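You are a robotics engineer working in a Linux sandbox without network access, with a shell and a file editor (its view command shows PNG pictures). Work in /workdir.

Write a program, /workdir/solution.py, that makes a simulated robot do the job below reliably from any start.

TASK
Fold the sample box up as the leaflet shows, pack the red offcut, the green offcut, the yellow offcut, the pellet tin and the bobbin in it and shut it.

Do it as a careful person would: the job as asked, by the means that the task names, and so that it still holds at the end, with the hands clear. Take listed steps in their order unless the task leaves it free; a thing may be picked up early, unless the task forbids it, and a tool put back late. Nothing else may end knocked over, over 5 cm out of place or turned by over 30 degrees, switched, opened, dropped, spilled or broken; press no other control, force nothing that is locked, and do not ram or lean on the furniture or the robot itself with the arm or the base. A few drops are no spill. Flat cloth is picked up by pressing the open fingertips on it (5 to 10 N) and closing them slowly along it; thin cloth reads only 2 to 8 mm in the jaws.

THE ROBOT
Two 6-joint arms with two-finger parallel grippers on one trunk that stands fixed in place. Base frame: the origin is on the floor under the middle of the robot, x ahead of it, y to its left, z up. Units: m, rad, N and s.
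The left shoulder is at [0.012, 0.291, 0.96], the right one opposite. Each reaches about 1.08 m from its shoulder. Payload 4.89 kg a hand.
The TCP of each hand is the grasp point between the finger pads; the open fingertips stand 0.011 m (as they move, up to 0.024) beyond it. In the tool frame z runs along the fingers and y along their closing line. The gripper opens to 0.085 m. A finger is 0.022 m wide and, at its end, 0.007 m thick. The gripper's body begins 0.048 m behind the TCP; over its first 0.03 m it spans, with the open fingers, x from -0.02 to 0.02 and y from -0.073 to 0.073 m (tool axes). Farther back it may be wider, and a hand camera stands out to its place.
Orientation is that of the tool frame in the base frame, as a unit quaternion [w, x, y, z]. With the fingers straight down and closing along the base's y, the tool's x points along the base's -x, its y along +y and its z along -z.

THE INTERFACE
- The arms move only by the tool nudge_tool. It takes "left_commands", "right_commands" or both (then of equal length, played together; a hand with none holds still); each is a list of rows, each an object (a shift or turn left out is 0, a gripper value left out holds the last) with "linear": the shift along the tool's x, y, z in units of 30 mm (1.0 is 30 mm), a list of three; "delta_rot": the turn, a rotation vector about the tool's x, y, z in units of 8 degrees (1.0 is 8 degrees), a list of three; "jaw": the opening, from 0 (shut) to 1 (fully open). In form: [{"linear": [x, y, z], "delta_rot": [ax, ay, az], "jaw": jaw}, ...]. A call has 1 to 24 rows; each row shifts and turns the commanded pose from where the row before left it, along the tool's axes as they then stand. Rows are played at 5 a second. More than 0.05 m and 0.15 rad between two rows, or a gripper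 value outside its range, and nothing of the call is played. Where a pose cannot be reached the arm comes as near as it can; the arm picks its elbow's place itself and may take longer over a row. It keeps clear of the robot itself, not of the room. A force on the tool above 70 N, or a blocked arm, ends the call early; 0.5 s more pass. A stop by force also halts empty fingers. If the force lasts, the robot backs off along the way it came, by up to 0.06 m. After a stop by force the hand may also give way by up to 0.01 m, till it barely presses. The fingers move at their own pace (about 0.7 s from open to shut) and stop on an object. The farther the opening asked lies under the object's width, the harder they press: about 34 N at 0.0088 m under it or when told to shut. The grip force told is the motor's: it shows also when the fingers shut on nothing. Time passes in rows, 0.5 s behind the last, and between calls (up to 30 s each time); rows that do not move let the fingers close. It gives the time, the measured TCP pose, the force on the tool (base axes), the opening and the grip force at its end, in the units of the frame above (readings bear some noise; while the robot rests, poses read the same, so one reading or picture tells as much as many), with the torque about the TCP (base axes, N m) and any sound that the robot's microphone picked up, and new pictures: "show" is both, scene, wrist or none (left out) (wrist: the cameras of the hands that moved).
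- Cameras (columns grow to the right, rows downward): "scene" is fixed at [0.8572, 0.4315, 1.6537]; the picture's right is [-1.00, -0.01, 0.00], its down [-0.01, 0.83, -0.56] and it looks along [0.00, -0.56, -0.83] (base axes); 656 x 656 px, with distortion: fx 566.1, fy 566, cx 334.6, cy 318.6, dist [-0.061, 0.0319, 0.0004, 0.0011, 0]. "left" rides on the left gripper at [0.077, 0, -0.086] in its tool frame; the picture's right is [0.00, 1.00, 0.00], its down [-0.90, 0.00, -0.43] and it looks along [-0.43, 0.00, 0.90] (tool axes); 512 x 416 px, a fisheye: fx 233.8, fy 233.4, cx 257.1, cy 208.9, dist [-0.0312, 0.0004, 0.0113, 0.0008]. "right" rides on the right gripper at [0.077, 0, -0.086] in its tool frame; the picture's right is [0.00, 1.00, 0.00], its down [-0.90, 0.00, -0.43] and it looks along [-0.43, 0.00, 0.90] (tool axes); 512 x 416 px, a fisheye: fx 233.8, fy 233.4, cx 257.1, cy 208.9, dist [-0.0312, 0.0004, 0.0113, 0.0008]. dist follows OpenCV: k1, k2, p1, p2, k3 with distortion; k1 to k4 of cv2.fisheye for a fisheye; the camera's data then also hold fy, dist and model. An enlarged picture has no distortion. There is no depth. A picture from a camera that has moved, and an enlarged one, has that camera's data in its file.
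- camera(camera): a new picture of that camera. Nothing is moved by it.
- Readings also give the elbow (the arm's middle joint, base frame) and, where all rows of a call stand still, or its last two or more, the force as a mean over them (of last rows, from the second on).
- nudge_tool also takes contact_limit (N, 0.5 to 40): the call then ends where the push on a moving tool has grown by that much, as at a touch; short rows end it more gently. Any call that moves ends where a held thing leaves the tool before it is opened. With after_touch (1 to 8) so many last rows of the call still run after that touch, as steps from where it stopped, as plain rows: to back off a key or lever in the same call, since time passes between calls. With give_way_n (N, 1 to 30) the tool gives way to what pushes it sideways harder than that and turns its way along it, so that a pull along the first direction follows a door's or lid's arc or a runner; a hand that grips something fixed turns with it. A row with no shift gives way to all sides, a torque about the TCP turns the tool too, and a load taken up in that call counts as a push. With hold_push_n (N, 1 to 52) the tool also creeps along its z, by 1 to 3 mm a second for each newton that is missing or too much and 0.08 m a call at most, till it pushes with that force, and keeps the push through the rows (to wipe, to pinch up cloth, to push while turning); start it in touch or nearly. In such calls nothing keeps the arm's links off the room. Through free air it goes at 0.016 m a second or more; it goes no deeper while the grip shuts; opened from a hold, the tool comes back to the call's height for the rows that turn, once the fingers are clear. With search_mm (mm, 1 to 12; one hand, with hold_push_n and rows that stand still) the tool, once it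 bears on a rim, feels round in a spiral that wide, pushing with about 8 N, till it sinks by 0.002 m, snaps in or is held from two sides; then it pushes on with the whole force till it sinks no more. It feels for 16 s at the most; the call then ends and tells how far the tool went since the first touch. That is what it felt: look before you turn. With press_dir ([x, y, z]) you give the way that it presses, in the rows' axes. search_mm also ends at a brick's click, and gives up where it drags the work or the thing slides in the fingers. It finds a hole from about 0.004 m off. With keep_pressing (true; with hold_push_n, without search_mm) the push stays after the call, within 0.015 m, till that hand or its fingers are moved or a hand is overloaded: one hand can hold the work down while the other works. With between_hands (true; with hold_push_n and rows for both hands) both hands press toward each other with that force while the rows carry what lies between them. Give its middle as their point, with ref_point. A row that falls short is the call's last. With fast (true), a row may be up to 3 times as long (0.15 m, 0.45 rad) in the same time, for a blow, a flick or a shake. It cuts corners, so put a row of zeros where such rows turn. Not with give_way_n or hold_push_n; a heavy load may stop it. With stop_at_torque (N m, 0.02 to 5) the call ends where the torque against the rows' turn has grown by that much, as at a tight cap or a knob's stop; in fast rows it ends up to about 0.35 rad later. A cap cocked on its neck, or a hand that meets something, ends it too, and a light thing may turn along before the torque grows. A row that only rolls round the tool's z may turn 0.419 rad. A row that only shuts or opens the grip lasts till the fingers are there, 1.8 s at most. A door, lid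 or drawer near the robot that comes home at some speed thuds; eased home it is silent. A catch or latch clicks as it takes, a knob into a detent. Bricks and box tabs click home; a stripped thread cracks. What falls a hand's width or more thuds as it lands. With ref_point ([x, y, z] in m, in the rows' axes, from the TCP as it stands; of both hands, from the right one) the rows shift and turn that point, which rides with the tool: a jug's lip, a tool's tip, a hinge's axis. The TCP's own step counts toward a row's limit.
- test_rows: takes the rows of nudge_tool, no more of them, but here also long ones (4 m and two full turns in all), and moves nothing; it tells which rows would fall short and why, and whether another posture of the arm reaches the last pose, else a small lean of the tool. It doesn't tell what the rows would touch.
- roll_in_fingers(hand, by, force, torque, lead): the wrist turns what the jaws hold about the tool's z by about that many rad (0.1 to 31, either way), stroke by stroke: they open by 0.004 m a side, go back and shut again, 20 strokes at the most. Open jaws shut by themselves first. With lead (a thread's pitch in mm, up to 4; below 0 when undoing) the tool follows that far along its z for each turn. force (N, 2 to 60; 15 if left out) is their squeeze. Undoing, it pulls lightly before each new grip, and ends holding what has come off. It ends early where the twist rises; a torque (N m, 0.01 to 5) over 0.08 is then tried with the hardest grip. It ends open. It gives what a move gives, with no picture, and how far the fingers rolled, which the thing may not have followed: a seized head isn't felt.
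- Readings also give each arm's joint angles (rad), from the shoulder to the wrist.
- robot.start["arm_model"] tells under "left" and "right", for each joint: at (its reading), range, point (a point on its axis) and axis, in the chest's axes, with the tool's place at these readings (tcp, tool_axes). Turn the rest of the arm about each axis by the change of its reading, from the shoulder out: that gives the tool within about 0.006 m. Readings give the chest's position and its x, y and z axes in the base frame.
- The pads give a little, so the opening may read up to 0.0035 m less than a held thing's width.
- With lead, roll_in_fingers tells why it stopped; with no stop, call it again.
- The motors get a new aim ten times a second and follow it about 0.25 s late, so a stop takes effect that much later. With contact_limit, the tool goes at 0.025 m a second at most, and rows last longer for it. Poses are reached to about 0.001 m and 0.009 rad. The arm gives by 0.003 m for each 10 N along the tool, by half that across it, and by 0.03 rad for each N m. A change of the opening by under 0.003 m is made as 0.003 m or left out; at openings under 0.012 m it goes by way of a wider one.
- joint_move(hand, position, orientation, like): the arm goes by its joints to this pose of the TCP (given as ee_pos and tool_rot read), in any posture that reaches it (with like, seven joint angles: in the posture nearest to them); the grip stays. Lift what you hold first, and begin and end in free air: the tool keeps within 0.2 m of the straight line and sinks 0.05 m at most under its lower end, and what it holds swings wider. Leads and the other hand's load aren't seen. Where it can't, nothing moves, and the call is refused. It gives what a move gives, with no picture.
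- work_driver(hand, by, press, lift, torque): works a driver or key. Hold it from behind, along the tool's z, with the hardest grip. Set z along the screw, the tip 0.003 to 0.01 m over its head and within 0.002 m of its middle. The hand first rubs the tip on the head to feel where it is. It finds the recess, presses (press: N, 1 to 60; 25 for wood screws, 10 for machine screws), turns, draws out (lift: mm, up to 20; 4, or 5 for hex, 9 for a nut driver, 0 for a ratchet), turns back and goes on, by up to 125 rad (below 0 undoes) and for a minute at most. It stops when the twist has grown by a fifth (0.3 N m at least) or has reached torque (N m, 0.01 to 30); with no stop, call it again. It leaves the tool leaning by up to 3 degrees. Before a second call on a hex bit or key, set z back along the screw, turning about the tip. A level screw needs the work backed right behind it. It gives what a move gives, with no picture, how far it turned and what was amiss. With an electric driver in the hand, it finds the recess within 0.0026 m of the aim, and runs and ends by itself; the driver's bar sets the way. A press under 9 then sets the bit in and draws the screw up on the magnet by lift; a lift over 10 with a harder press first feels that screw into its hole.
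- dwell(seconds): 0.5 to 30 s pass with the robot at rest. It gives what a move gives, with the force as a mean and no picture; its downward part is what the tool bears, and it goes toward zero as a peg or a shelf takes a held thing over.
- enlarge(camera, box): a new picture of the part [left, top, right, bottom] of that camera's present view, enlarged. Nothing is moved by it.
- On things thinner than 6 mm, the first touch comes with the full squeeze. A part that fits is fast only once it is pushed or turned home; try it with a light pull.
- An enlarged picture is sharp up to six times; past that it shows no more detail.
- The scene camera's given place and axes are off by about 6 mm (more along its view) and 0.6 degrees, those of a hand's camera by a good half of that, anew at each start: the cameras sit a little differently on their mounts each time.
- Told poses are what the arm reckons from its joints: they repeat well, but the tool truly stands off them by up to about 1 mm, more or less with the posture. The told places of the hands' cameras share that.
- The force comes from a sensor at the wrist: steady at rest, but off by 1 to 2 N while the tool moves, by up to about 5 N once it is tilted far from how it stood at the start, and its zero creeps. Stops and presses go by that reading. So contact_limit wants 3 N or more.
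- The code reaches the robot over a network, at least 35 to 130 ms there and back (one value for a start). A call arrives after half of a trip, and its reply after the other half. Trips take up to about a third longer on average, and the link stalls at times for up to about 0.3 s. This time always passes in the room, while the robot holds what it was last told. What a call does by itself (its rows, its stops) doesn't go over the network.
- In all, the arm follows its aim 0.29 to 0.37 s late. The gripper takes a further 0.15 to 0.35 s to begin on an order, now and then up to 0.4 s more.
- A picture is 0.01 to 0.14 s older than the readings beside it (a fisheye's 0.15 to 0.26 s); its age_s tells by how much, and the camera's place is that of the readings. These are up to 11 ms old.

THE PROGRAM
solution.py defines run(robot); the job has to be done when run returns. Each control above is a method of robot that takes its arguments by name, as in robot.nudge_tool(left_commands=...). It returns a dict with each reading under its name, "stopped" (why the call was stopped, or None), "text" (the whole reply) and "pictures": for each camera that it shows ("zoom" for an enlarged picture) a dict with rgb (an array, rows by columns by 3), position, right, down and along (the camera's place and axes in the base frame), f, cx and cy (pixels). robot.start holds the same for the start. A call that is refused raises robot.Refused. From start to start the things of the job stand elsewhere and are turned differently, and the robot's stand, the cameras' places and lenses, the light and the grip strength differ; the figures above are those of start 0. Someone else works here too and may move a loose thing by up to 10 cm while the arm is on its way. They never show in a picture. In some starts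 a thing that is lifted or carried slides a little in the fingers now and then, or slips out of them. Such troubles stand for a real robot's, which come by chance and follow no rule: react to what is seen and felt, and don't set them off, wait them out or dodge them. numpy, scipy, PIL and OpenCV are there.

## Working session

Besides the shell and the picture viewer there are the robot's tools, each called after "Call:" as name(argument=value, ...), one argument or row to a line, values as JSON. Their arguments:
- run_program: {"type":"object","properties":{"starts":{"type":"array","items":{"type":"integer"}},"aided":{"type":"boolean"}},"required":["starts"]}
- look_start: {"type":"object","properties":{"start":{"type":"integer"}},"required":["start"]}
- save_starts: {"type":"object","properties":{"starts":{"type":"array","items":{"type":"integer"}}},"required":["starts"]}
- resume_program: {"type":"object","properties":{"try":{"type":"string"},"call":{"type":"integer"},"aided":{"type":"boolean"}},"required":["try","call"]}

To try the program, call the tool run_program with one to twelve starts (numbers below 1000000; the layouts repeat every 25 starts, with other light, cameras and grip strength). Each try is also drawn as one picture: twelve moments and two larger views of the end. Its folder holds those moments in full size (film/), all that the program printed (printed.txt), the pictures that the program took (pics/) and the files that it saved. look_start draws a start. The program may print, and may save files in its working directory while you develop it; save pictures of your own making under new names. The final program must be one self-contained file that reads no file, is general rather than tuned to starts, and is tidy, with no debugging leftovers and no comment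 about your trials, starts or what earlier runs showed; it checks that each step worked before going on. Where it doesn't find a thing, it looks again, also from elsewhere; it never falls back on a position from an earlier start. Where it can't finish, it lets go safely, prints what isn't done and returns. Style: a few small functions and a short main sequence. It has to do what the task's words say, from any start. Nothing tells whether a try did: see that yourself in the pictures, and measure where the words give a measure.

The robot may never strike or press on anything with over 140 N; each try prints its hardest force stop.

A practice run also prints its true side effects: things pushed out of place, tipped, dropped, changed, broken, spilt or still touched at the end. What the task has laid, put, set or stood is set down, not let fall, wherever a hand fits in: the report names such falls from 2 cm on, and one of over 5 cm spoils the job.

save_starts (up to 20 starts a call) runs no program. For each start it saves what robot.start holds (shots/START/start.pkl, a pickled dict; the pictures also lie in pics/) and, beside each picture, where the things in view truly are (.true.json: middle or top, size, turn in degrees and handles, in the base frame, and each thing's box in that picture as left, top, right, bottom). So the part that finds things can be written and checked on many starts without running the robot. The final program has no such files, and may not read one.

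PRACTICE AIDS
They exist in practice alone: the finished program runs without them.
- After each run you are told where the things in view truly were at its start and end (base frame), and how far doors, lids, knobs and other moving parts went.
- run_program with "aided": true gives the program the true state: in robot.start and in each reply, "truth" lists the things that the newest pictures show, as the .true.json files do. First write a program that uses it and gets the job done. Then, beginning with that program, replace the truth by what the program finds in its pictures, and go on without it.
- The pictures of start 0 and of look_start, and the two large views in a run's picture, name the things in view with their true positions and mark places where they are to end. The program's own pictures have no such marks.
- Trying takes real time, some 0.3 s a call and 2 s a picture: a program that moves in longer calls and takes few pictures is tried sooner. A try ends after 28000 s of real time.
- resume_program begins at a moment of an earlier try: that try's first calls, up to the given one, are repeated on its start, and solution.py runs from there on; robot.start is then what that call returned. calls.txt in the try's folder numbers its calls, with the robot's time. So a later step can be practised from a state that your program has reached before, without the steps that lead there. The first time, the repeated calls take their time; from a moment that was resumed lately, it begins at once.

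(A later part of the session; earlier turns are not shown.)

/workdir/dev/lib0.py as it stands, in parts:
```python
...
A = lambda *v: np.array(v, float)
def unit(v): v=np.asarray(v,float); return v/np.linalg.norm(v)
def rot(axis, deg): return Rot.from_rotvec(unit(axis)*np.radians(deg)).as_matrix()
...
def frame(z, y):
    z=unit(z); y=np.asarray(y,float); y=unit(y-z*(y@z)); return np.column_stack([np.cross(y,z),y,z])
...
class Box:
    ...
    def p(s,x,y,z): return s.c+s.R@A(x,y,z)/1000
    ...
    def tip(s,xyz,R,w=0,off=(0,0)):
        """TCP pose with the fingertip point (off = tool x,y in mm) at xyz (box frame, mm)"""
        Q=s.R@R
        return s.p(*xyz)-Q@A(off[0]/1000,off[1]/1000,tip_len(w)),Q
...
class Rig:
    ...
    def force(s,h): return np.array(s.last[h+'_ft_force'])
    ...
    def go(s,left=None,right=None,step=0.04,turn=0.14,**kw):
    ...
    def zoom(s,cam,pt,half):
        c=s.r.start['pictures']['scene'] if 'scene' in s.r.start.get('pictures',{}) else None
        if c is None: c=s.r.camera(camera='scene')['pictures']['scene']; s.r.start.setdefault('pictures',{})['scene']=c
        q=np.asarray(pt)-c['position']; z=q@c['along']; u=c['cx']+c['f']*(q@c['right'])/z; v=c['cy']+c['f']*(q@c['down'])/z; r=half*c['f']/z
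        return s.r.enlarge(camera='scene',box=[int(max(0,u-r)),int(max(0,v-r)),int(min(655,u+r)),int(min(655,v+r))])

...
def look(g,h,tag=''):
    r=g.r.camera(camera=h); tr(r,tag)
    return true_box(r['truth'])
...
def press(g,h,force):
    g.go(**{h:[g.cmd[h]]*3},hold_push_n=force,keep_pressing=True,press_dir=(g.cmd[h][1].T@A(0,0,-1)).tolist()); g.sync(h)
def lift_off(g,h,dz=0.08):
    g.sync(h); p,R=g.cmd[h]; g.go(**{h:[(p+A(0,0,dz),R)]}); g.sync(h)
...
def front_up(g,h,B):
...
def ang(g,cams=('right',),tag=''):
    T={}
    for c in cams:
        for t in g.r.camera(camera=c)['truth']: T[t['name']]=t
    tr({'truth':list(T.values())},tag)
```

```bash
cd /workdir; ls; ls dev; cat dev/lib0.py; echo ------; cat dev/e9.py
```

```text
dev
pics
runs
shots
solution.py
start0
e1.py
e2.py
e3.py
e4.py
e5.py
e6.py
e7.py
e8.py
e9.py
lib0.py
sheet.py
import numpy as np, cv2, pickle, time
from scipy.spatial.transform import Rotation as Rot
np.set_printoptions(suppress=True, precision=4, linewidth=200)
A = lambda *v: np.array(v, float)
def unit(v): v=np.asarray(v,float); return v/np.linalg.norm(v)
def rot(axis, deg): return Rot.from_rotvec(unit(axis)*np.radians(deg)).as_matrix()
def quat2R(q): return Rot.from_quat([q[1],q[2],q[3],q[0]]).as_matrix()
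def frame(z, y):
    z=unit(z); y=np.asarray(y,float); y=unit(y-z*(y@z)); return np.column_stack([np.cross(y,z),y,z])
DOWN=frame((0,0,-1),(0,1,0))
def tip_len(w): return 0.024-0.0568+np.sqrt(0.0571**2-(w/2-0.0059)**2)
TABLE=0.74
class Box:
    def __init__(s,c,yaw): s.c=A(c[0],c[1],TABLE); s.yaw=yaw; s.R=rot((0,0,1),yaw)
    def p(s,x,y,z): return s.c+s.R@A(x,y,z)/1000
    def loc(s,p): return s.R.T@(np.asarray(p)-s.c)*1000
    def tip(s,xyz,R,w=0,off=(0,0)):
        """TCP pose with the fingertip point (off = tool x,y in mm) at xyz (box frame, mm)"""
        Q=s.R@R
        return s.p(*xyz)-Q@A(off[0]/1000,off[1]/1000,tip_len(w)),Q
PIV={'left side':(-91.3,0),'right side':(91.3,0),'front wall':(0,-81.5),'back wall':(0,81.5),'lid':(0,130.5),'lid flap':(0,283.5),'left lid wing':(-86.8,207.2),'right lid wing':(86.8,207.2),'wall top':(0,-130.4),'inner wall':(0,-137.5)}
def true_box(truth):
    T={t['name'].replace('sample box','').strip():t for t in truth}; b=T['']
    a=[(0,0)]; w=[b['centre'][:2]]
    for n,v in PIV.items():
        if n in T and abs(T[n]['pivot'][2]-0.7415)<0.0011: a.append(v); w.append(T[n]['pivot'][:2])
    a=np.array(a)/1000; w=np.array(w); za=(a-a.mean(0))@[1,1j]; zw=(w-w.mean(0))@[1,1j]
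    num=np.sum(zw*np.conj(za))+0.004*np.exp(1j*np.radians(b['yaw'])); yaw=np.angle(num)
    c=w.mean(0)@[1,1j]-(a.mean(0)@[1,1j])*np.exp(1j*yaw)
    return Box((c.real,c.imag),np.degrees(yaw))
def tr(r,tag=''):
    T=r.get('truth') or []
    o=[]
    for t in T:
        n=t['name'].replace('sample box','').strip()
        if n=='': o.append(f"box{t['centre']} y{t['yaw']} t{t['tilt']}")
        elif 'now' in t: o+=[f"{''.join(w[0] for w in n.split()) if ' ' in n else n}={t['now']:.0f}"]*(abs(t['now'])>1.5)
    print('  ',tag,' '.join(sorted(o)))
class Rig:
    def __init__(s, robot):
        s.r=robot; s.last=robot.start; s.cmd={}; s.jaw={}
        for h in ('left','right'): s.sync(h); s.jaw[h]=min(1,s.last[h+'_grip_width']/0.085)
    def pose(s,h): return np.array(s.last[h+'_ee_pos']), quat2R(s.last[h+'_tool_rot'])
    def force(s,h): return np.array(s.last[h+'_ft_force'])
    def sync(s,h): s.cmd[h]=s.pose(h)
    def rows(s,h,way,step,turn):
        p,R=s.cmd[h]; out=[]
        for w in way:
            q,Q=np.asarray(w[0],float),w[1]; jaw=w[2] if len(w)>2 else None
            rv=Rot.from_matrix(R.T@Q).as_rotvec()
            n=max(1,int(np.ceil(np.linalg.norm(q-p)/step-1e-6)),int(np.ceil(np.linalg.norm(rv)/turn-1e-6)))
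            d=(q-p)/n; dR=Rot.from_rotvec(rv/n).as_matrix()
            for i in range(n):
                row={'linear':(R.T@d/0.03).tolist(),'delta_rot':(np.degrees(rv/n)/8).tolist()}
                if jaw is not None: row['jaw']=float(jaw); s.jaw[h]=jaw
                p=p+d; R=R@dR; out.append((row,p,R))
        return out
    def go(s,left=None,right=None,step=0.04,turn=0.14,**kw):
        plan={h:s.rows(h,w,step,turn) for h,w in (('left',left),('right',right)) if w}
        n=max(map(len,plan.values()))
        for h,v in plan.items(): v+= [({},v[-1][1],v[-1][2])]*(n-len(v))
        for i in range(0,n,24):
            s.last=s.r.nudge_tool(**{h+'_commands':[x[0] for x in v[i:i+24]] for h,v in plan.items()},**kw)
            if s.last['stopped']:
                print('STOP',s.last['stopped'][:70])
                for h in plan: s.sync(h)
                return False
            for h,v in plan.items():
                s.cmd[h]=v[i:i+24][-1][1:]
                e=s.err(h)
                if np.linalg.norm(e[0])>9 or e[1]>3: print('OFF',h,e,s.last['text'][:0])
            for l in s.last['text'].splitlines():
                if any(k in l for k in ('sound','click','heard','short','thud')): print('>>',l[:200])
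        return True
    def err(s,h):
        p,R=s.pose(h); q,Q=s.cmd[h]
        return np.round((p-q)*1000,1), round(float(np.degrees(np.linalg.norm(Rot.from_matrix(R.T@Q).as_rotvec()))),2)
    def st(s,tag=''):
        print(tag,'t=%.1f'%s.last['time'],*[f"{h[0]}:e{s.err(h)[0]} F{np.round(s.force(h),1)}" for h in ('left','right')])
    def zoom(s,cam,pt,half):
        c=s.r.start['pictures']['scene'] if 'scene' in s.r.start.get('pictures',{}) else None
        if c is None: c=s.r.camera(camera='scene')['pictures']['scene']; s.r.start.setdefault('pictures',{})['scene']=c
        q=np.asarray(pt)-c['position']; z=q@c['along']; u=c['cx']+c['f']*(q@c['right'])/z; v=c['cy']+c['f']*(q@c['down'])/z; r=half*c['f']/z
        return s.r.enlarge(camera='scene',box=[int(max(0,u-r)),int(max(0,v-r)),int(min(655,u+r)),int(min(655,v+r))])

def tilt(axis,deg,R): return rot(axis,deg)@R
def tipat(g,h,B,w=0,off=(0,0)):
    p,R=g.pose(h); return B.loc(p+R@A(off[0]/1000,off[1]/1000,tip_len(w)))
def look(g,h,tag=''):
    r=g.r.camera(camera=h); tr(r,tag)
    return true_box(r['truth'])
def hold(g,h,B,xy,R,force,z0=8,w=0,via=()):
    g.go(**{h:[*via,(*B.tip((*xy,70),R,w),w/0.085),B.tip((*xy,z0),R,w)]})
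    press(g,h,force)
def press(g,h,force):
    g.go(**{h:[g.cmd[h]]*3},hold_push_n=force,keep_pressing=True,press_dir=(g.cmd[h][1].T@A(0,0,-1)).tolist()); g.sync(h)
def lift_off(g,h,dz=0.08):
    g.sync(h); p,R=g.cmd[h]; g.go(**{h:[(p+A(0,0,dz),R)]}); g.sync(h)
class Crease:
    """hinge through point o (box frame, mm), panel lies along u; the hand's camera looks from side cam"""
    def __init__(s,B,o,u,cam,lean=4,w=0.085):
        s.B=B; s.o=A(*o,1.5); s.u=A(*u,0); s.w=w; s.lean=lean
        s.y=np.cross(A(0,0,-1),A(*cam,0)); s.sg=np.sign(s.y@s.u); s.off=(0,s.sg*w*500)
    def at(s,d,z,lean=None,w=None,inner=False):
        lean=np.radians(s.lean if lean is None else lean); w=s.w if w is None else w
        R=frame(-s.u*np.sin(lean)-A(0,0,1)*np.cos(lean),s.y)
        return (*s.B.tip(s.o+s.u*d+A(0,0,z-1.5),R,w,(0,s.sg*w*500*(-1 if inner else 1))),w/0.085)
    def arc(s,r,a,dz=0,**k): return s.at(r*np.cos(np.radians(a)),1.5+r*np.sin(np.radians(a))+dz,**k)
    def where(s,g,h): q=tipat(g,h,s.B,s.w,s.off); return np.round(A((q-s.o)@s.u,q[2]),1)
def pry(g,h,C,L,top=50,d0=0):
    at=lambda r,a: C.at(d0+r*np.cos(np.radians(a)),1.5+r*np.sin(np.radians(a)))
    g.go(**{h:[C.at(d0+L+8,70),C.at(d0+L+8,7)]}); f0=g.force(h)
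    g.go(**{h:[C.at(d0+L+8,-2.5),C.at(d0+L+1,-2.5),C.at(d0+L-7,-2.5)]+[at(L-7,a) for a in range(0,top+1,5)]},step=0.005)
    print('pry',np.round(C.B.R.T@(g.force(h)-f0),1),C.where(g,h))
    g.go(**{h:[at(L,top-8),at(L+6,top-20),C.at(d0+L+6,3)]},step=0.01)
def side(g,h,C):
    pry(g,h,C,49.2)
    g.go(**{h:[C.at(45,4),C.at(41,9),C.at(34,14),C.at(19,22),C.at(4,29),C.at(-10,33),C.arc(37,115)]},step=0.012)
    g.go(**{h:[C.arc(37,a) for a in range(118,166,3)]},contact_limit=5); d,z=C.where(g,h); print('limit',d,z)
    g.go(**{h:[C.at(d-3,z-3)]*22}); g.st('over'); ang(g,(h,),'held')
    g.go(**{h:[C.at(-5,33),C.at(22,33),C.at(22,75)]},step=0.012)
def ear(g,h,B,sx,sy,z=20,end=-6):
    R=frame((0,0,-1),np.cross(A(0,0,-1),A(0,sy,0)))
    P=lambda a,b,zz=z: B.tip((sx*(93-a),sy*(78+b),zz),R)
    g.go(**{h:[(*P(-34,38,75),0),P(-34,38)]})
    g.go(**{h:[P(-10,38),P(10,40),P(26,34),P(36,20),P(38,end)]+[P(38,end)]*2},step=0.015); ang(g,(h,),'bent')
    g.go(**{h:[P(38,12),P(38,20,75)]},step=0.015)
def front_up(g,h,B):
    C=Crease(B,(0,-81.5),(0,-1),(-1,0))
    g.go(**{h:[C.at(90,110)]})
    pry(g,h,C,55,d0=48.5)
    D=lambda r,a,lean: C.at(48.5+r*np.cos(np.radians(a)),r*np.sin(np.radians(a)),lean)
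    g.go(**{h:[D(51,3,4)]+[D(48-a/8,a,4+a/6) for a in range(8,65,8)]+[C.at(54,30,18),C.at(58,18,32),C.at(56,6,40)]},step=0.008); ang(g,(h,),'hook')
    g.go(**{h:[C.at(50,6,40)]+[C.arc(49,a,lean=40) for a in range(10,51,8)]},step=0.006); ang(g,(h,),'50')
    g.go(**{h:[C.arc(47,60,lean=40),C.arc(43,70,lean=40),C.arc(38,80,lean=40),C.at(1,30,40)]+[C.at(1,30,40)]*15},step=0.006); ang(g,(h,),'90')
    g.go(**{h:[C.at(30,30,30),C.at(70,45,10),C.at(75,110,0)]},step=0.015)
def ang(g,cams=('right',),tag=''):
    T={}
    for c in cams:
        for t in g.r.camera(camera=c)['truth']: T[t['name']]=t
    tr({'truth':list(T.values())},tag)
------
def run(robot):
    g=Rig(robot); g.jaw['left']=0; h='right'
    B=look(g,h)
    lift_off(g,'left',0.1)
    t=np.radians(76); RL=frame((0,-np.sin(t),-np.cos(t)),(-1,0,0))
    def E(z,s=22):
        p,Q=B.tip((0,83,z),RL,0.085,(-11,0)); return p+Q[:,2]*s/1000,Q,1
    g.go(left=[E(110),E(66)]); fl=g.force('left')
    g.go(left=[E(50)],step=0.004); print('L',np.round(B.R.T@(g.force('left')-fl),1)); ang(g,('left',))
    g.go(left=[E(42)],step=0.004); print('L',np.round(B.R.T@(g.force('left')-fl),1),g.err('left')); ang(g,('left',)); g.zoom('scene',B.p(0,40,30),0.2)
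    press(g,'left',14)
    C=Crease(B,(0,-81.5),(0,-1),(-1,0),lean=0,w=0)
    def rep(t): print(t,np.round(C.B.R.T@(g.force(h)-f0),1),C.where(g,h))
    g.go(right=[C.at(50,110)]*3+[C.at(50,70)]); f0=g.force(h)
    g.go(right=[C.at(26,70),C.at(10,66),C.at(-8,63)],step=0.01); ang(g)
    for p in [(-22,60,0),(-32,54,0),(-37,44,-3),(-38,32,-6),(-32,20,-10),(-22,14,-14),(-11,12,-15)]:
        ok=g.go(right=[C.at(*p)],step=0.006,contact_limit=25); rep(p); ang(g)
        if not ok or g.force(h)[2]>35: return
    g.go(right=[g.cmd[h]]*10)
    g.go(right=[C.at(-35,15,-10),C.at(-65,25,0),C.at(-65,100,0)],step=0.015)
    B=look(g,h,'rest'); g.zoom('scene',B.p(0,-60,30),0.17)
```

```bash
cd /workdir; cat dev/e5.py; echo -----; cat dev/e6.py; echo ------; cat dev/e7.py; echo -----; cat dev/e8.py; cat dev/sheet.py; ls pics runs
```

```text
def run(robot):
    g=Rig(robot); B=true_box(robot.start['truth'])
    hold(g,'left',B,(0,38),tilt((1,0,0),-35,DOWN),40)
    for sx in (-1,1):
        C=Crease(B,(sx*91.3,-25),(sx,0),(0,-1)); g.go(right=[C.at(60,120)])
        side(g,'right',C); B=look(g,'right','side')
    for sx in (1,-1):
        ear(g,'right',B,sx,-1); B=look(g,'right','ear')
    lift_off(g,'left',0.1); g.go(left=[B.tip((0,150,150),DOWN)])
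    hold(g,'right',B,(0,-38),tilt((1,0,0),35,DOWN),20)
    for sx in (1,-1):
        ear(g,'left',B,sx,1); B=look(g,'left','ear')
    lift_off(g,'right',0.1); g.go(right=[B.tip((0,-150,150),DOWN)])
    hold(g,'left',B,(0,55),tilt((1,0,0),-35,DOWN),40); B=look(g,'right','end')
-----
def run(robot):
    g=Rig(robot); g.jaw['left']=0; h='right'
    B=look(g,h)
    C=Crease(B,(0,-81.5),(0,-1),(-1,0))
    f0=g.force(h)
    def rep(t): print(t,np.round(C.B.R.T@(g.force(h)-f0),1),C.where(g,h),g.last[h+'_grip_width'])
    pry(g,h,C,55,d0=48.5)
    D=lambda r,a,lean: C.at(48.5+r*np.cos(np.radians(a)),r*np.sin(np.radians(a)),lean)
    g.go(right=[D(51,3,4)]+[D(48-a/8,a,4+a/6) for a in range(8,65,8)]+[C.at(52,33,15),C.at(42,31,15)]+[C.at(42,31,15)]*5,step=0.008); rep('hook'); ang(g)
    g.go(right=[C.at(62,28,25),C.at(64,14,38),C.at(58,6,40)],step=0.008); rep('down'); ang(g)
    g.go(right=[C.at(50,6,40)]+[C.arc(49,a,lean=40) for a in range(10,51,8)],step=0.006); rep(50); ang(g)
    g.go(right=[C.arc(47,60,lean=40),C.arc(43,70,lean=40),C.arc(38,80,lean=40),C.at(4,22,40)],step=0.006); rep(85); ang(g)
    g.zoom('scene',B.p(0,-60,30),0.17)
    def U(r,b,lean,dl):
        d,z=-1-r*np.cos(np.radians(b)),50-r*np.sin(np.radians(b)); w=(dl-d)/np.cos(np.radians(lean))
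        return C.at(d,z,lean,w=min(w,85)/1000,inner=True)
    for seg in ([(54,-20,40,4),(53,-10,38,4),(53,0,35,4)],[(52,10,31,4),(50,20,26,3)],[(47,30,21,3),(44,40,16,2)],[(41,50,11,2),(38,60,7,1.5)],[(36,70,3,1.5),(35,78,0,1)]):
        g.go(right=[U(*p) for p in seg],step=0.004); rep(seg[-1]); ang(g)
    g.go(right=[C.at(-1,17,0,w=0.005)]*4); rep('pinch'); print(g.last['text'][-300:]); ang(g)
    g.go(right=[C.at(8,17,0,w=0.023)]*4+[C.at(8,100,0,w=0.023)],step=0.02)
    B=look(g,h,'rest'); g.zoom('scene',B.p(0,-60,30),0.17)
------
def run(robot):
    g=Rig(robot); g.jaw['left']=0; h='right'
    B=look(g,h)
    for sx in (1,-1):
        ear(g,'right',B,sx,-1); B=look(g,'right','ear')
    front_up(g,h,B); B=look(g,h,'rest')
    C=Crease(B,(0,-81.5),(0,-1),(-1,0),lean=0,w=0)
    def rep(t): print(t,np.round(C.B.R.T@(g.force(h)-f0),1),C.where(g,h))
    g.go(right=[C.at(50,110)]*3+[C.at(50,70)]); f0=g.force(h)
    g.go(right=[C.at(26,72),C.at(13,69),C.at(-3,66)],step=0.01)
    for p in [(-13,62,0),(-22,56,0),(-28,50,0),(-31,42,-3),(-32,30,-6),(-28,20,-10),(-20,14,-14),(-12,12,-15)]:
        ok=g.go(right=[C.at(*p)],step=0.006,contact_limit=20); rep(p); ang(g)
        if not ok or g.force(h)[2]>25: return
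    g.go(right=[g.cmd[h]]*20)
    g.go(right=[C.at(-35,15,-10),C.at(-65,25,0),C.at(-65,100,0)],step=0.015)
    B=look(g,h,'rest'); g.zoom('scene',B.p(0,-60,30),0.17)
-----
def run(robot):
    g=Rig(robot); g.jaw['left']=0; h='right'
    B=look(g,h)
    C=Crease(B,(91.3,-25),(1,0),(0,-1),lean=0,w=0)
    def rep(t): print(t,np.round(C.B.R.T@(g.force(h)-f0),1),C.where(g,h))
    g.go(right=[C.at(40,75)]*3+[C.at(40,36)]); f0=g.force(h)
    g.go(right=[C.at(0,38),C.at(-18,36),C.at(-24,32)],step=0.01); rep(0); ang(g)
    for p in [(-28,26),(-30,21),(-32,15),(-33,9),(-34,3)]:
        ok=g.go(right=[C.at(*p)],step=0.003); rep(p); ang(g)
        if not ok or g.force(h)[2]>40: break
    g.go(right=[g.cmd[h]]*15); rep('held'); ang(g)
    g.go(right=[C.at(-24,32),C.at(-10,38),C.at(30,38),C.at(30,80)],step=0.008); look(g,h,'rest')
import sys,glob,cv2,numpy as np
# usage: sheet.py run cols size [pattern/indices...]
d=sorted(glob.glob(f'/workdir/runs/{int(sys.argv[1]):03d}_*'))[0]; cols=int(sys.argv[2]); S=int(sys.argv[3])
fs=[f for f in sorted(glob.glob(d+'/pics/*.png')) if not f.split('/')[-1].startswith('000')]
if len(sys.argv)>4:
    sel=[]
    for a in sys.argv[4:]:
        if a[0].isdigit() and ':' in a or a.startswith(':') or a.startswith('-'):
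            lo,hi=(a.split(':')+[''])[:2]; sel+=fs[int(lo) if lo else None:int(hi) if hi else None]
        else: sel+=[f for f in fs if a in f.split('/')[-1]]
    fs=sel
ims=[]
for f in fs:
    im=cv2.imread(f); k=S/max(im.shape[:2]); im=cv2.resize(im,None,fx=k,fy=k,interpolation=cv2.INTER_AREA)[:S,:S]
    g=np.clip((im/255.)**0.8*255*1.1,0,255).astype(np.uint8)
    im=cv2.copyMakeBorder(g,0,S-im.shape[0],0,S-im.shape[1],0); cv2.putText(im,f.split('/')[-1][:-4],(3,14),0,0.5,(0,255,255),1); ims.append(im)
while len(ims)%cols: ims.append(np.zeros((S,S,3),np.uint8))
cv2.imwrite('/workdir/pics/sheet.png',np.vstack([np.hstack(ims[i:i+cols]) for i in range(0,len(ims),cols)]))
print(len(fs),'pictures')
pics:
blank.png
blank_raw.png
grid0.png
grid1.png
grip.png
leaf.png
sheet.png
tops.png

runs:
002_start0
003_start8
004_start6
005_start1
006_start1
007_start1
008_start1
009_start1
010_start1
011_start1
012_start1
013_start1
014_start1
015_start1
016_start1
017_start6
018_start6
019_start6
020_start6
021_start6
022_start6
023_start6
024_start6
025_start6
026_start6
027_start6
028_start6
029_start6
030_start6
031_start6
032_start6
033_start6
034_start6
035_start6
```

View /workdir/start0/pics/000_scene.png

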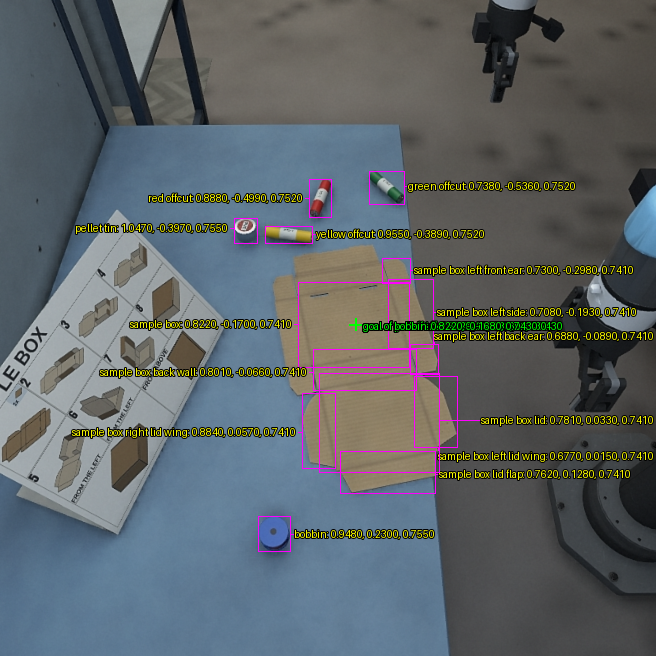

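View /workdir/pics/leaf.png

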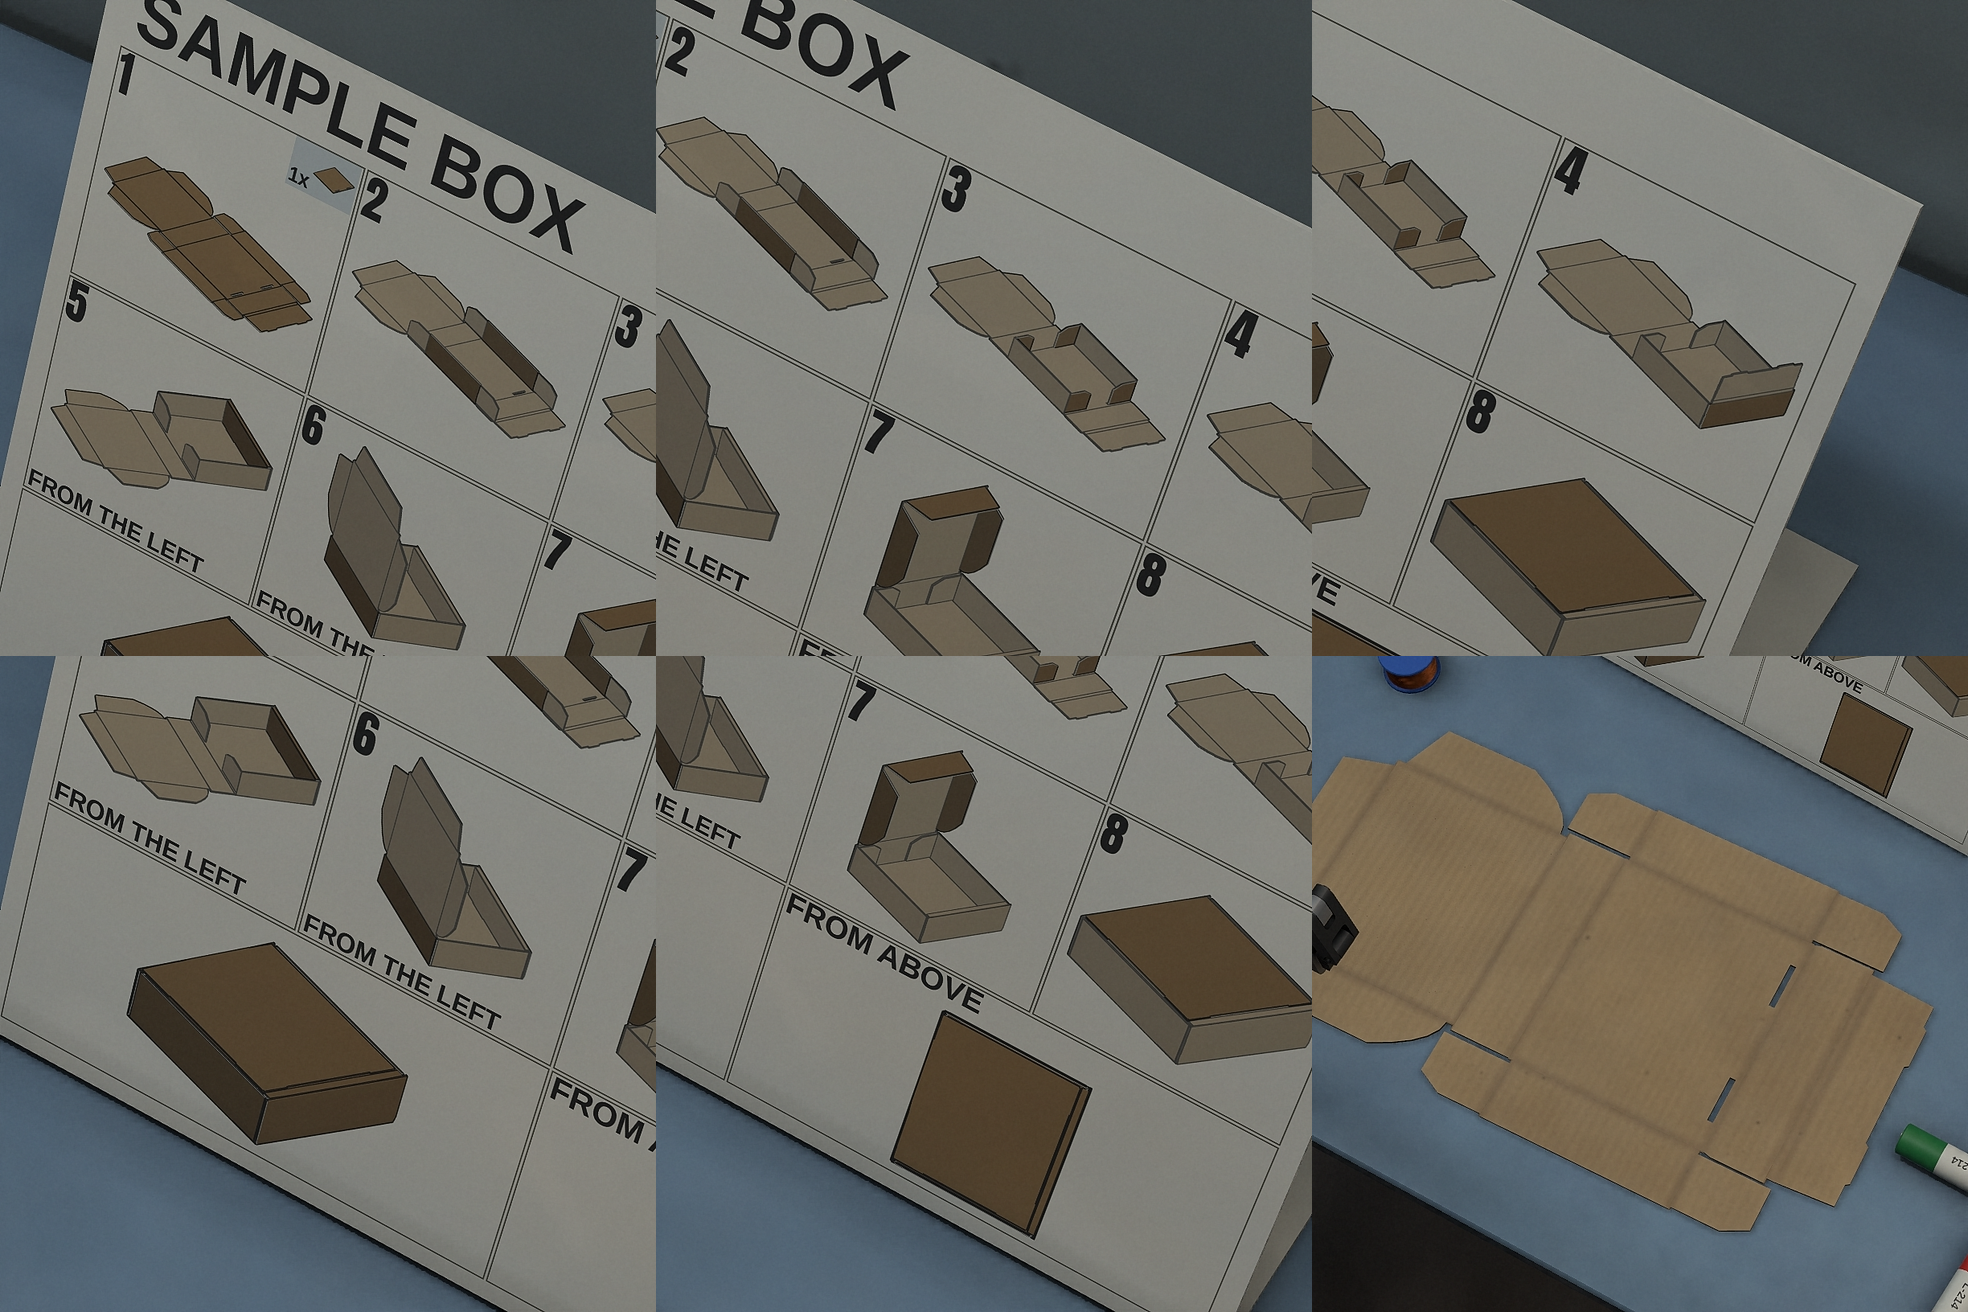

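```bash
cd /workdir; cat >> dev/lib0.py <<'EOF'
def two_tips(B,PA,PB,lean=0):
    """outer tip edges of the two fingers at PA (X<0) and PB (X>0), box frame mm; camera on the lid side"""
    PA,PB=A(*PA),A(*PB); w=min(85,np.linalg.norm(PB-PA)-13)/1000
    R=frame(np.cross(unit(PB-PA),A(0,-1,0)),PB-PA); R=rot(R[:,1],-lean)@R
    return (*B.tip((PA+PB)/2,R,w),w/0.085)
def ear_pt(sx,s,Y=87,dz=0,a=50,h=40.5):
    s=np.radians(s); return (sx*(91.3+h*np.cos(s)-a*np.sin(s)),Y,1.5+h*np.sin(s)+a*np.cos(s)+dz)
def clamp_ears(g,B,force=9,s0=73):
    far=A(*ear_pt(1,s0,dz=9))-A(*ear_pt(-1,91))
    one=lambda s,dz=0: two_tips(B,ear_pt(-1,s,dz=dz),A(*ear_pt(-1,s,dz=dz))+far)
    g.go(left=[one(s0,60),one(s0,8)]); f0=g.force('left')
    def rep(t): print(t,np.round(B.R.T@(g.force('left')-f0),1),g.last['left_grip_width']); ang(g,('left',))
    g.go(left=[one(s) for s in range(s0,92,3)],step=0.005); rep('A')
    g.go(left=[two_tips(B,ear_pt(-1,91),ear_pt(1,s0,dz=dz)) for dz in (6,3)]+[two_tips(B,ear_pt(-1,91),ear_pt(1,s)) for s in range(s0,92,2)],step=0.005); rep('B')
    press(g,'left',force); rep('pressed')
EOF
cat > dev/e10.py <<'EOF'
def run(robot):
    g=Rig(robot); g.jaw['left']=0; h='right'
    B=look(g,h)
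    front_up(g,h,B); B=look(g,h,'rest')
    lift_off(g,'left',0.1)
    clamp_ears(g,B); g.zoom('scene',B.p(0,20,30),0.2)
EOF
cat dev/lib0.py dev/e10.py > solution.py; python -c "
import solution as s, numpy as np
B=s.Box((0.72,0),0); print(s.two_tips(B,s.ear_pt(-1,91),s.ear_pt(1,73)))"
```

```text
(array([0.7257, 0.087 , 0.7993]), array([[ 0.    ,  0.9899,  0.1417],
       [ 1.    ,  0.    ,  0.    ],
       [ 0.    ,  0.1417, -0.9899]]), np.float64(0.987104626034798))
```

Call:
resume_program(
  try="030_start6",
  call=51,
  aided=true,
)

```text
start 6: the program ran to its end; ended at 148 s after 23 calls; force stops 0; side effects: lot box right back ear is still touched; lot box left back ear is still touched; picture: runs/036_start6/film.png
truly, at the start (base frame, m): sample box middle [0.72, -0.067, 0.741], turned 6.0 degrees; red offcut middle [0.86, -0.315, 0.752], turned 91.0 degrees; sample box inside top [0.72, -0.065, 0.743], turned 6.0 degrees; green offcut middle [0.988, -0.199, 0.752], turned -66.0 degrees; yellow offcut middle [0.872, -0.437, 0.752], turned -87.0 degrees; pellet tin middle [1.072, -0.335, 0.755], turned 130.0 degrees; bobbin middle [0.903, 0.484, 0.755], turned 98.0 degrees; sample box left lid wing middle [0.591, 0.13, 0.741], turned to 0.0 degrees (shut 90.0, open 0.0); sample box left back ear middle [0.593, 0.025, 0.741], turned to 0.0 degrees (shut 90.0, open 0.0); sample box lid middle [0.697, 0.139, 0.741], turned to 0.0 degrees (shut 90.0, open 0.0); sample box back wall middle [0.708, 0.039, 0.741], turned to -0.0 degrees (shut 90.0, open 0.0); sample box inner wall middle [0.738, -0.227, 0.741], turned to -0.0 degrees (shut 90.0, open 0.0); sample box left side middle [0.605, -0.08, 0.741], turned to 0.0 degrees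 (shut 90.0, open 0.0); sample box lid flap middle [0.686, 0.235, 0.741], turned to 0.0 degrees (shut 90.0, open 0.0); sample box left front ear middle [0.617, -0.187, 0.741], turned to -0.0 degrees (shut 90.0, open 0.0); sample box wall top middle [0.735, -0.2, 0.741], turned to -0.0 degrees (shut 90.0, open 0.0)
truly, at the end (base frame, m): sample box middle [0.726, -0.065, 0.741], turned 4.0 degrees; red offcut middle [0.86, -0.315, 0.752], turned 91.0 degrees; sample box inside top [0.726, -0.063, 0.743], turned 4.0 degrees; green offcut middle [0.988, -0.199, 0.752], turned -66.0 degrees; yellow offcut middle [0.872, -0.437, 0.752], turned -87.0 degrees; pellet tin middle [1.072, -0.335, 0.755], turned 130.0 degrees; bobbin middle [0.903, 0.484, 0.755], turned 98.0 degrees; sample box back wall middle [0.718, 0.041, 0.741], turned to 0.0 degrees (shut 90.0, open 0.0); sample box inner wall middle [0.736, -0.195, 0.803], turned to 2.8 degrees (shut 90.0, open 0.0); sample box right back ear middle [0.783, 0.024, 0.765], turned to 76.6 degrees (shut 90.0, open 0.0); sample box left back ear middle [0.647, 0.014, 0.772], turned to 75.2 degrees (shut 90.0, open 0.0); sample box wall top middle [0.735, -0.184, 0.778], turned to 20.5 degrees (shut 90.0, open 0.0); sample box front wall middle [0.733, -0.164, 0.758], turned to 43.1 degrees (shut 90.0, open 0.0); sample box left front ear middle [0.662, -0.15, 0.773], turned to 86.9 degrees (shut 90.0, open 0.0); sample box right front ear middle [0.793, -0.139, 0.765], turned to 89.1 degrees (shut 90.0, open 0.0); sample box right side middle [0.816, -0.058, 0.766], turned to 92.0 degrees (shut 90.0, open 0.0)
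truly, parts that move: sample box left lid wing turns from 90 (shut) to 0 (open) degrees: 0 at the start, 0 to 0 on the way, 0 at the end; sample box left back ear turns from 90 (shut) to 0 (open) degrees: 0 at the start, 0 to 78.9 on the way, 75.2 at the end; sample box lid turns from 90 (shut) to 0 (open) degrees: 0 at the start, -0.2 to 0 on the way, -0.2 at the end; sample box back wall turns from 90 (shut) to 0 (open) degrees: -0 at the start, -0 to 0.3 on the way, 0 at the end; sample box inner wall turns from 90 (shut) to 0 (open) degrees: -0 at the start, -0 to 15.3 on the way, 2.8 at the end; sample box left side turns from 90 (shut) to 0 (open) degrees: 0 at the start, 0 to 74.2 on the way, 74.2 at the end; sample box lid flap turns from 90 (shut) to 0 (open) degrees: 0 at the start, 0 to 0 on the way, 0 at the end; sample box left front ear turns from 90 (shut) to 0 (open) degrees: -0 at the start, -0 to 87.1 on the way, 86.9 at the end
    box[0.724, -0.066, 0.741] y5.0 t0 lbe=79 lfe=87 ls=74 rbe=79 rfe=89 rs=74
pry [-0.4 -8.   3.7] [82.7 40.2]
   hook box[0.724, -0.065, 0.741] y4.0 t0 iw=9 lbe=79 lfe=87 rbe=79 rfe=89 rs=74 wt=38
   50 box[0.725, -0.065, 0.741] y4.0 t0 fw=47 iw=3 lbe=79 lfe=87 rbe=79 rfe=89 rs=74 wt=23
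   90 box[0.725, -0.065, 0.741] y4.0 t0 fw=82 iw=2 lbe=79 lfe=87 rbe=79 rfe=89 rs=74 wt=20
   rest box[0.725, -0.065, 0.741] y4.0 t0 fw=44 iw=3 lbe=79 lfe=87 rbe=79 rfe=89 rs=74 wt=20
OFF left (array([ -1.1,  -2.2, -18.6]), 1.07) 
A [ 0.4 -0.2  1.3] 0.0852
    box[0.724, -0.064, 0.741] y4.0 t0 fw=43 iw=3 lbe=79 lfe=87 rbe=79 rfe=89 rs=74 wt=20
B [-0.3  0.  -0.1] 0.0684
    box[0.725, -0.065, 0.741] y4.0 t0 fw=43 iw=3 lbe=78 lfe=87 rbe=77 rfe=89 rs=88 wt=20
pressed [0.2 0.3 3.1] 0.0684
    box[0.726, -0.065, 0.741] y4.0 t0 fw=43 iw=3 lbe=75 lfe=87 rbe=77 rfe=89 rs=92 wt=20
```

```bash
cd /workdir; ls runs/036_start6/pics | grep png | tail -6; python dev/sheet.py 36 2 700 -4:
```

```text
084_right.png
089_left.png
091_left.png
094_left.png
095_scene.png
096_zoom.png
4 pictures
```

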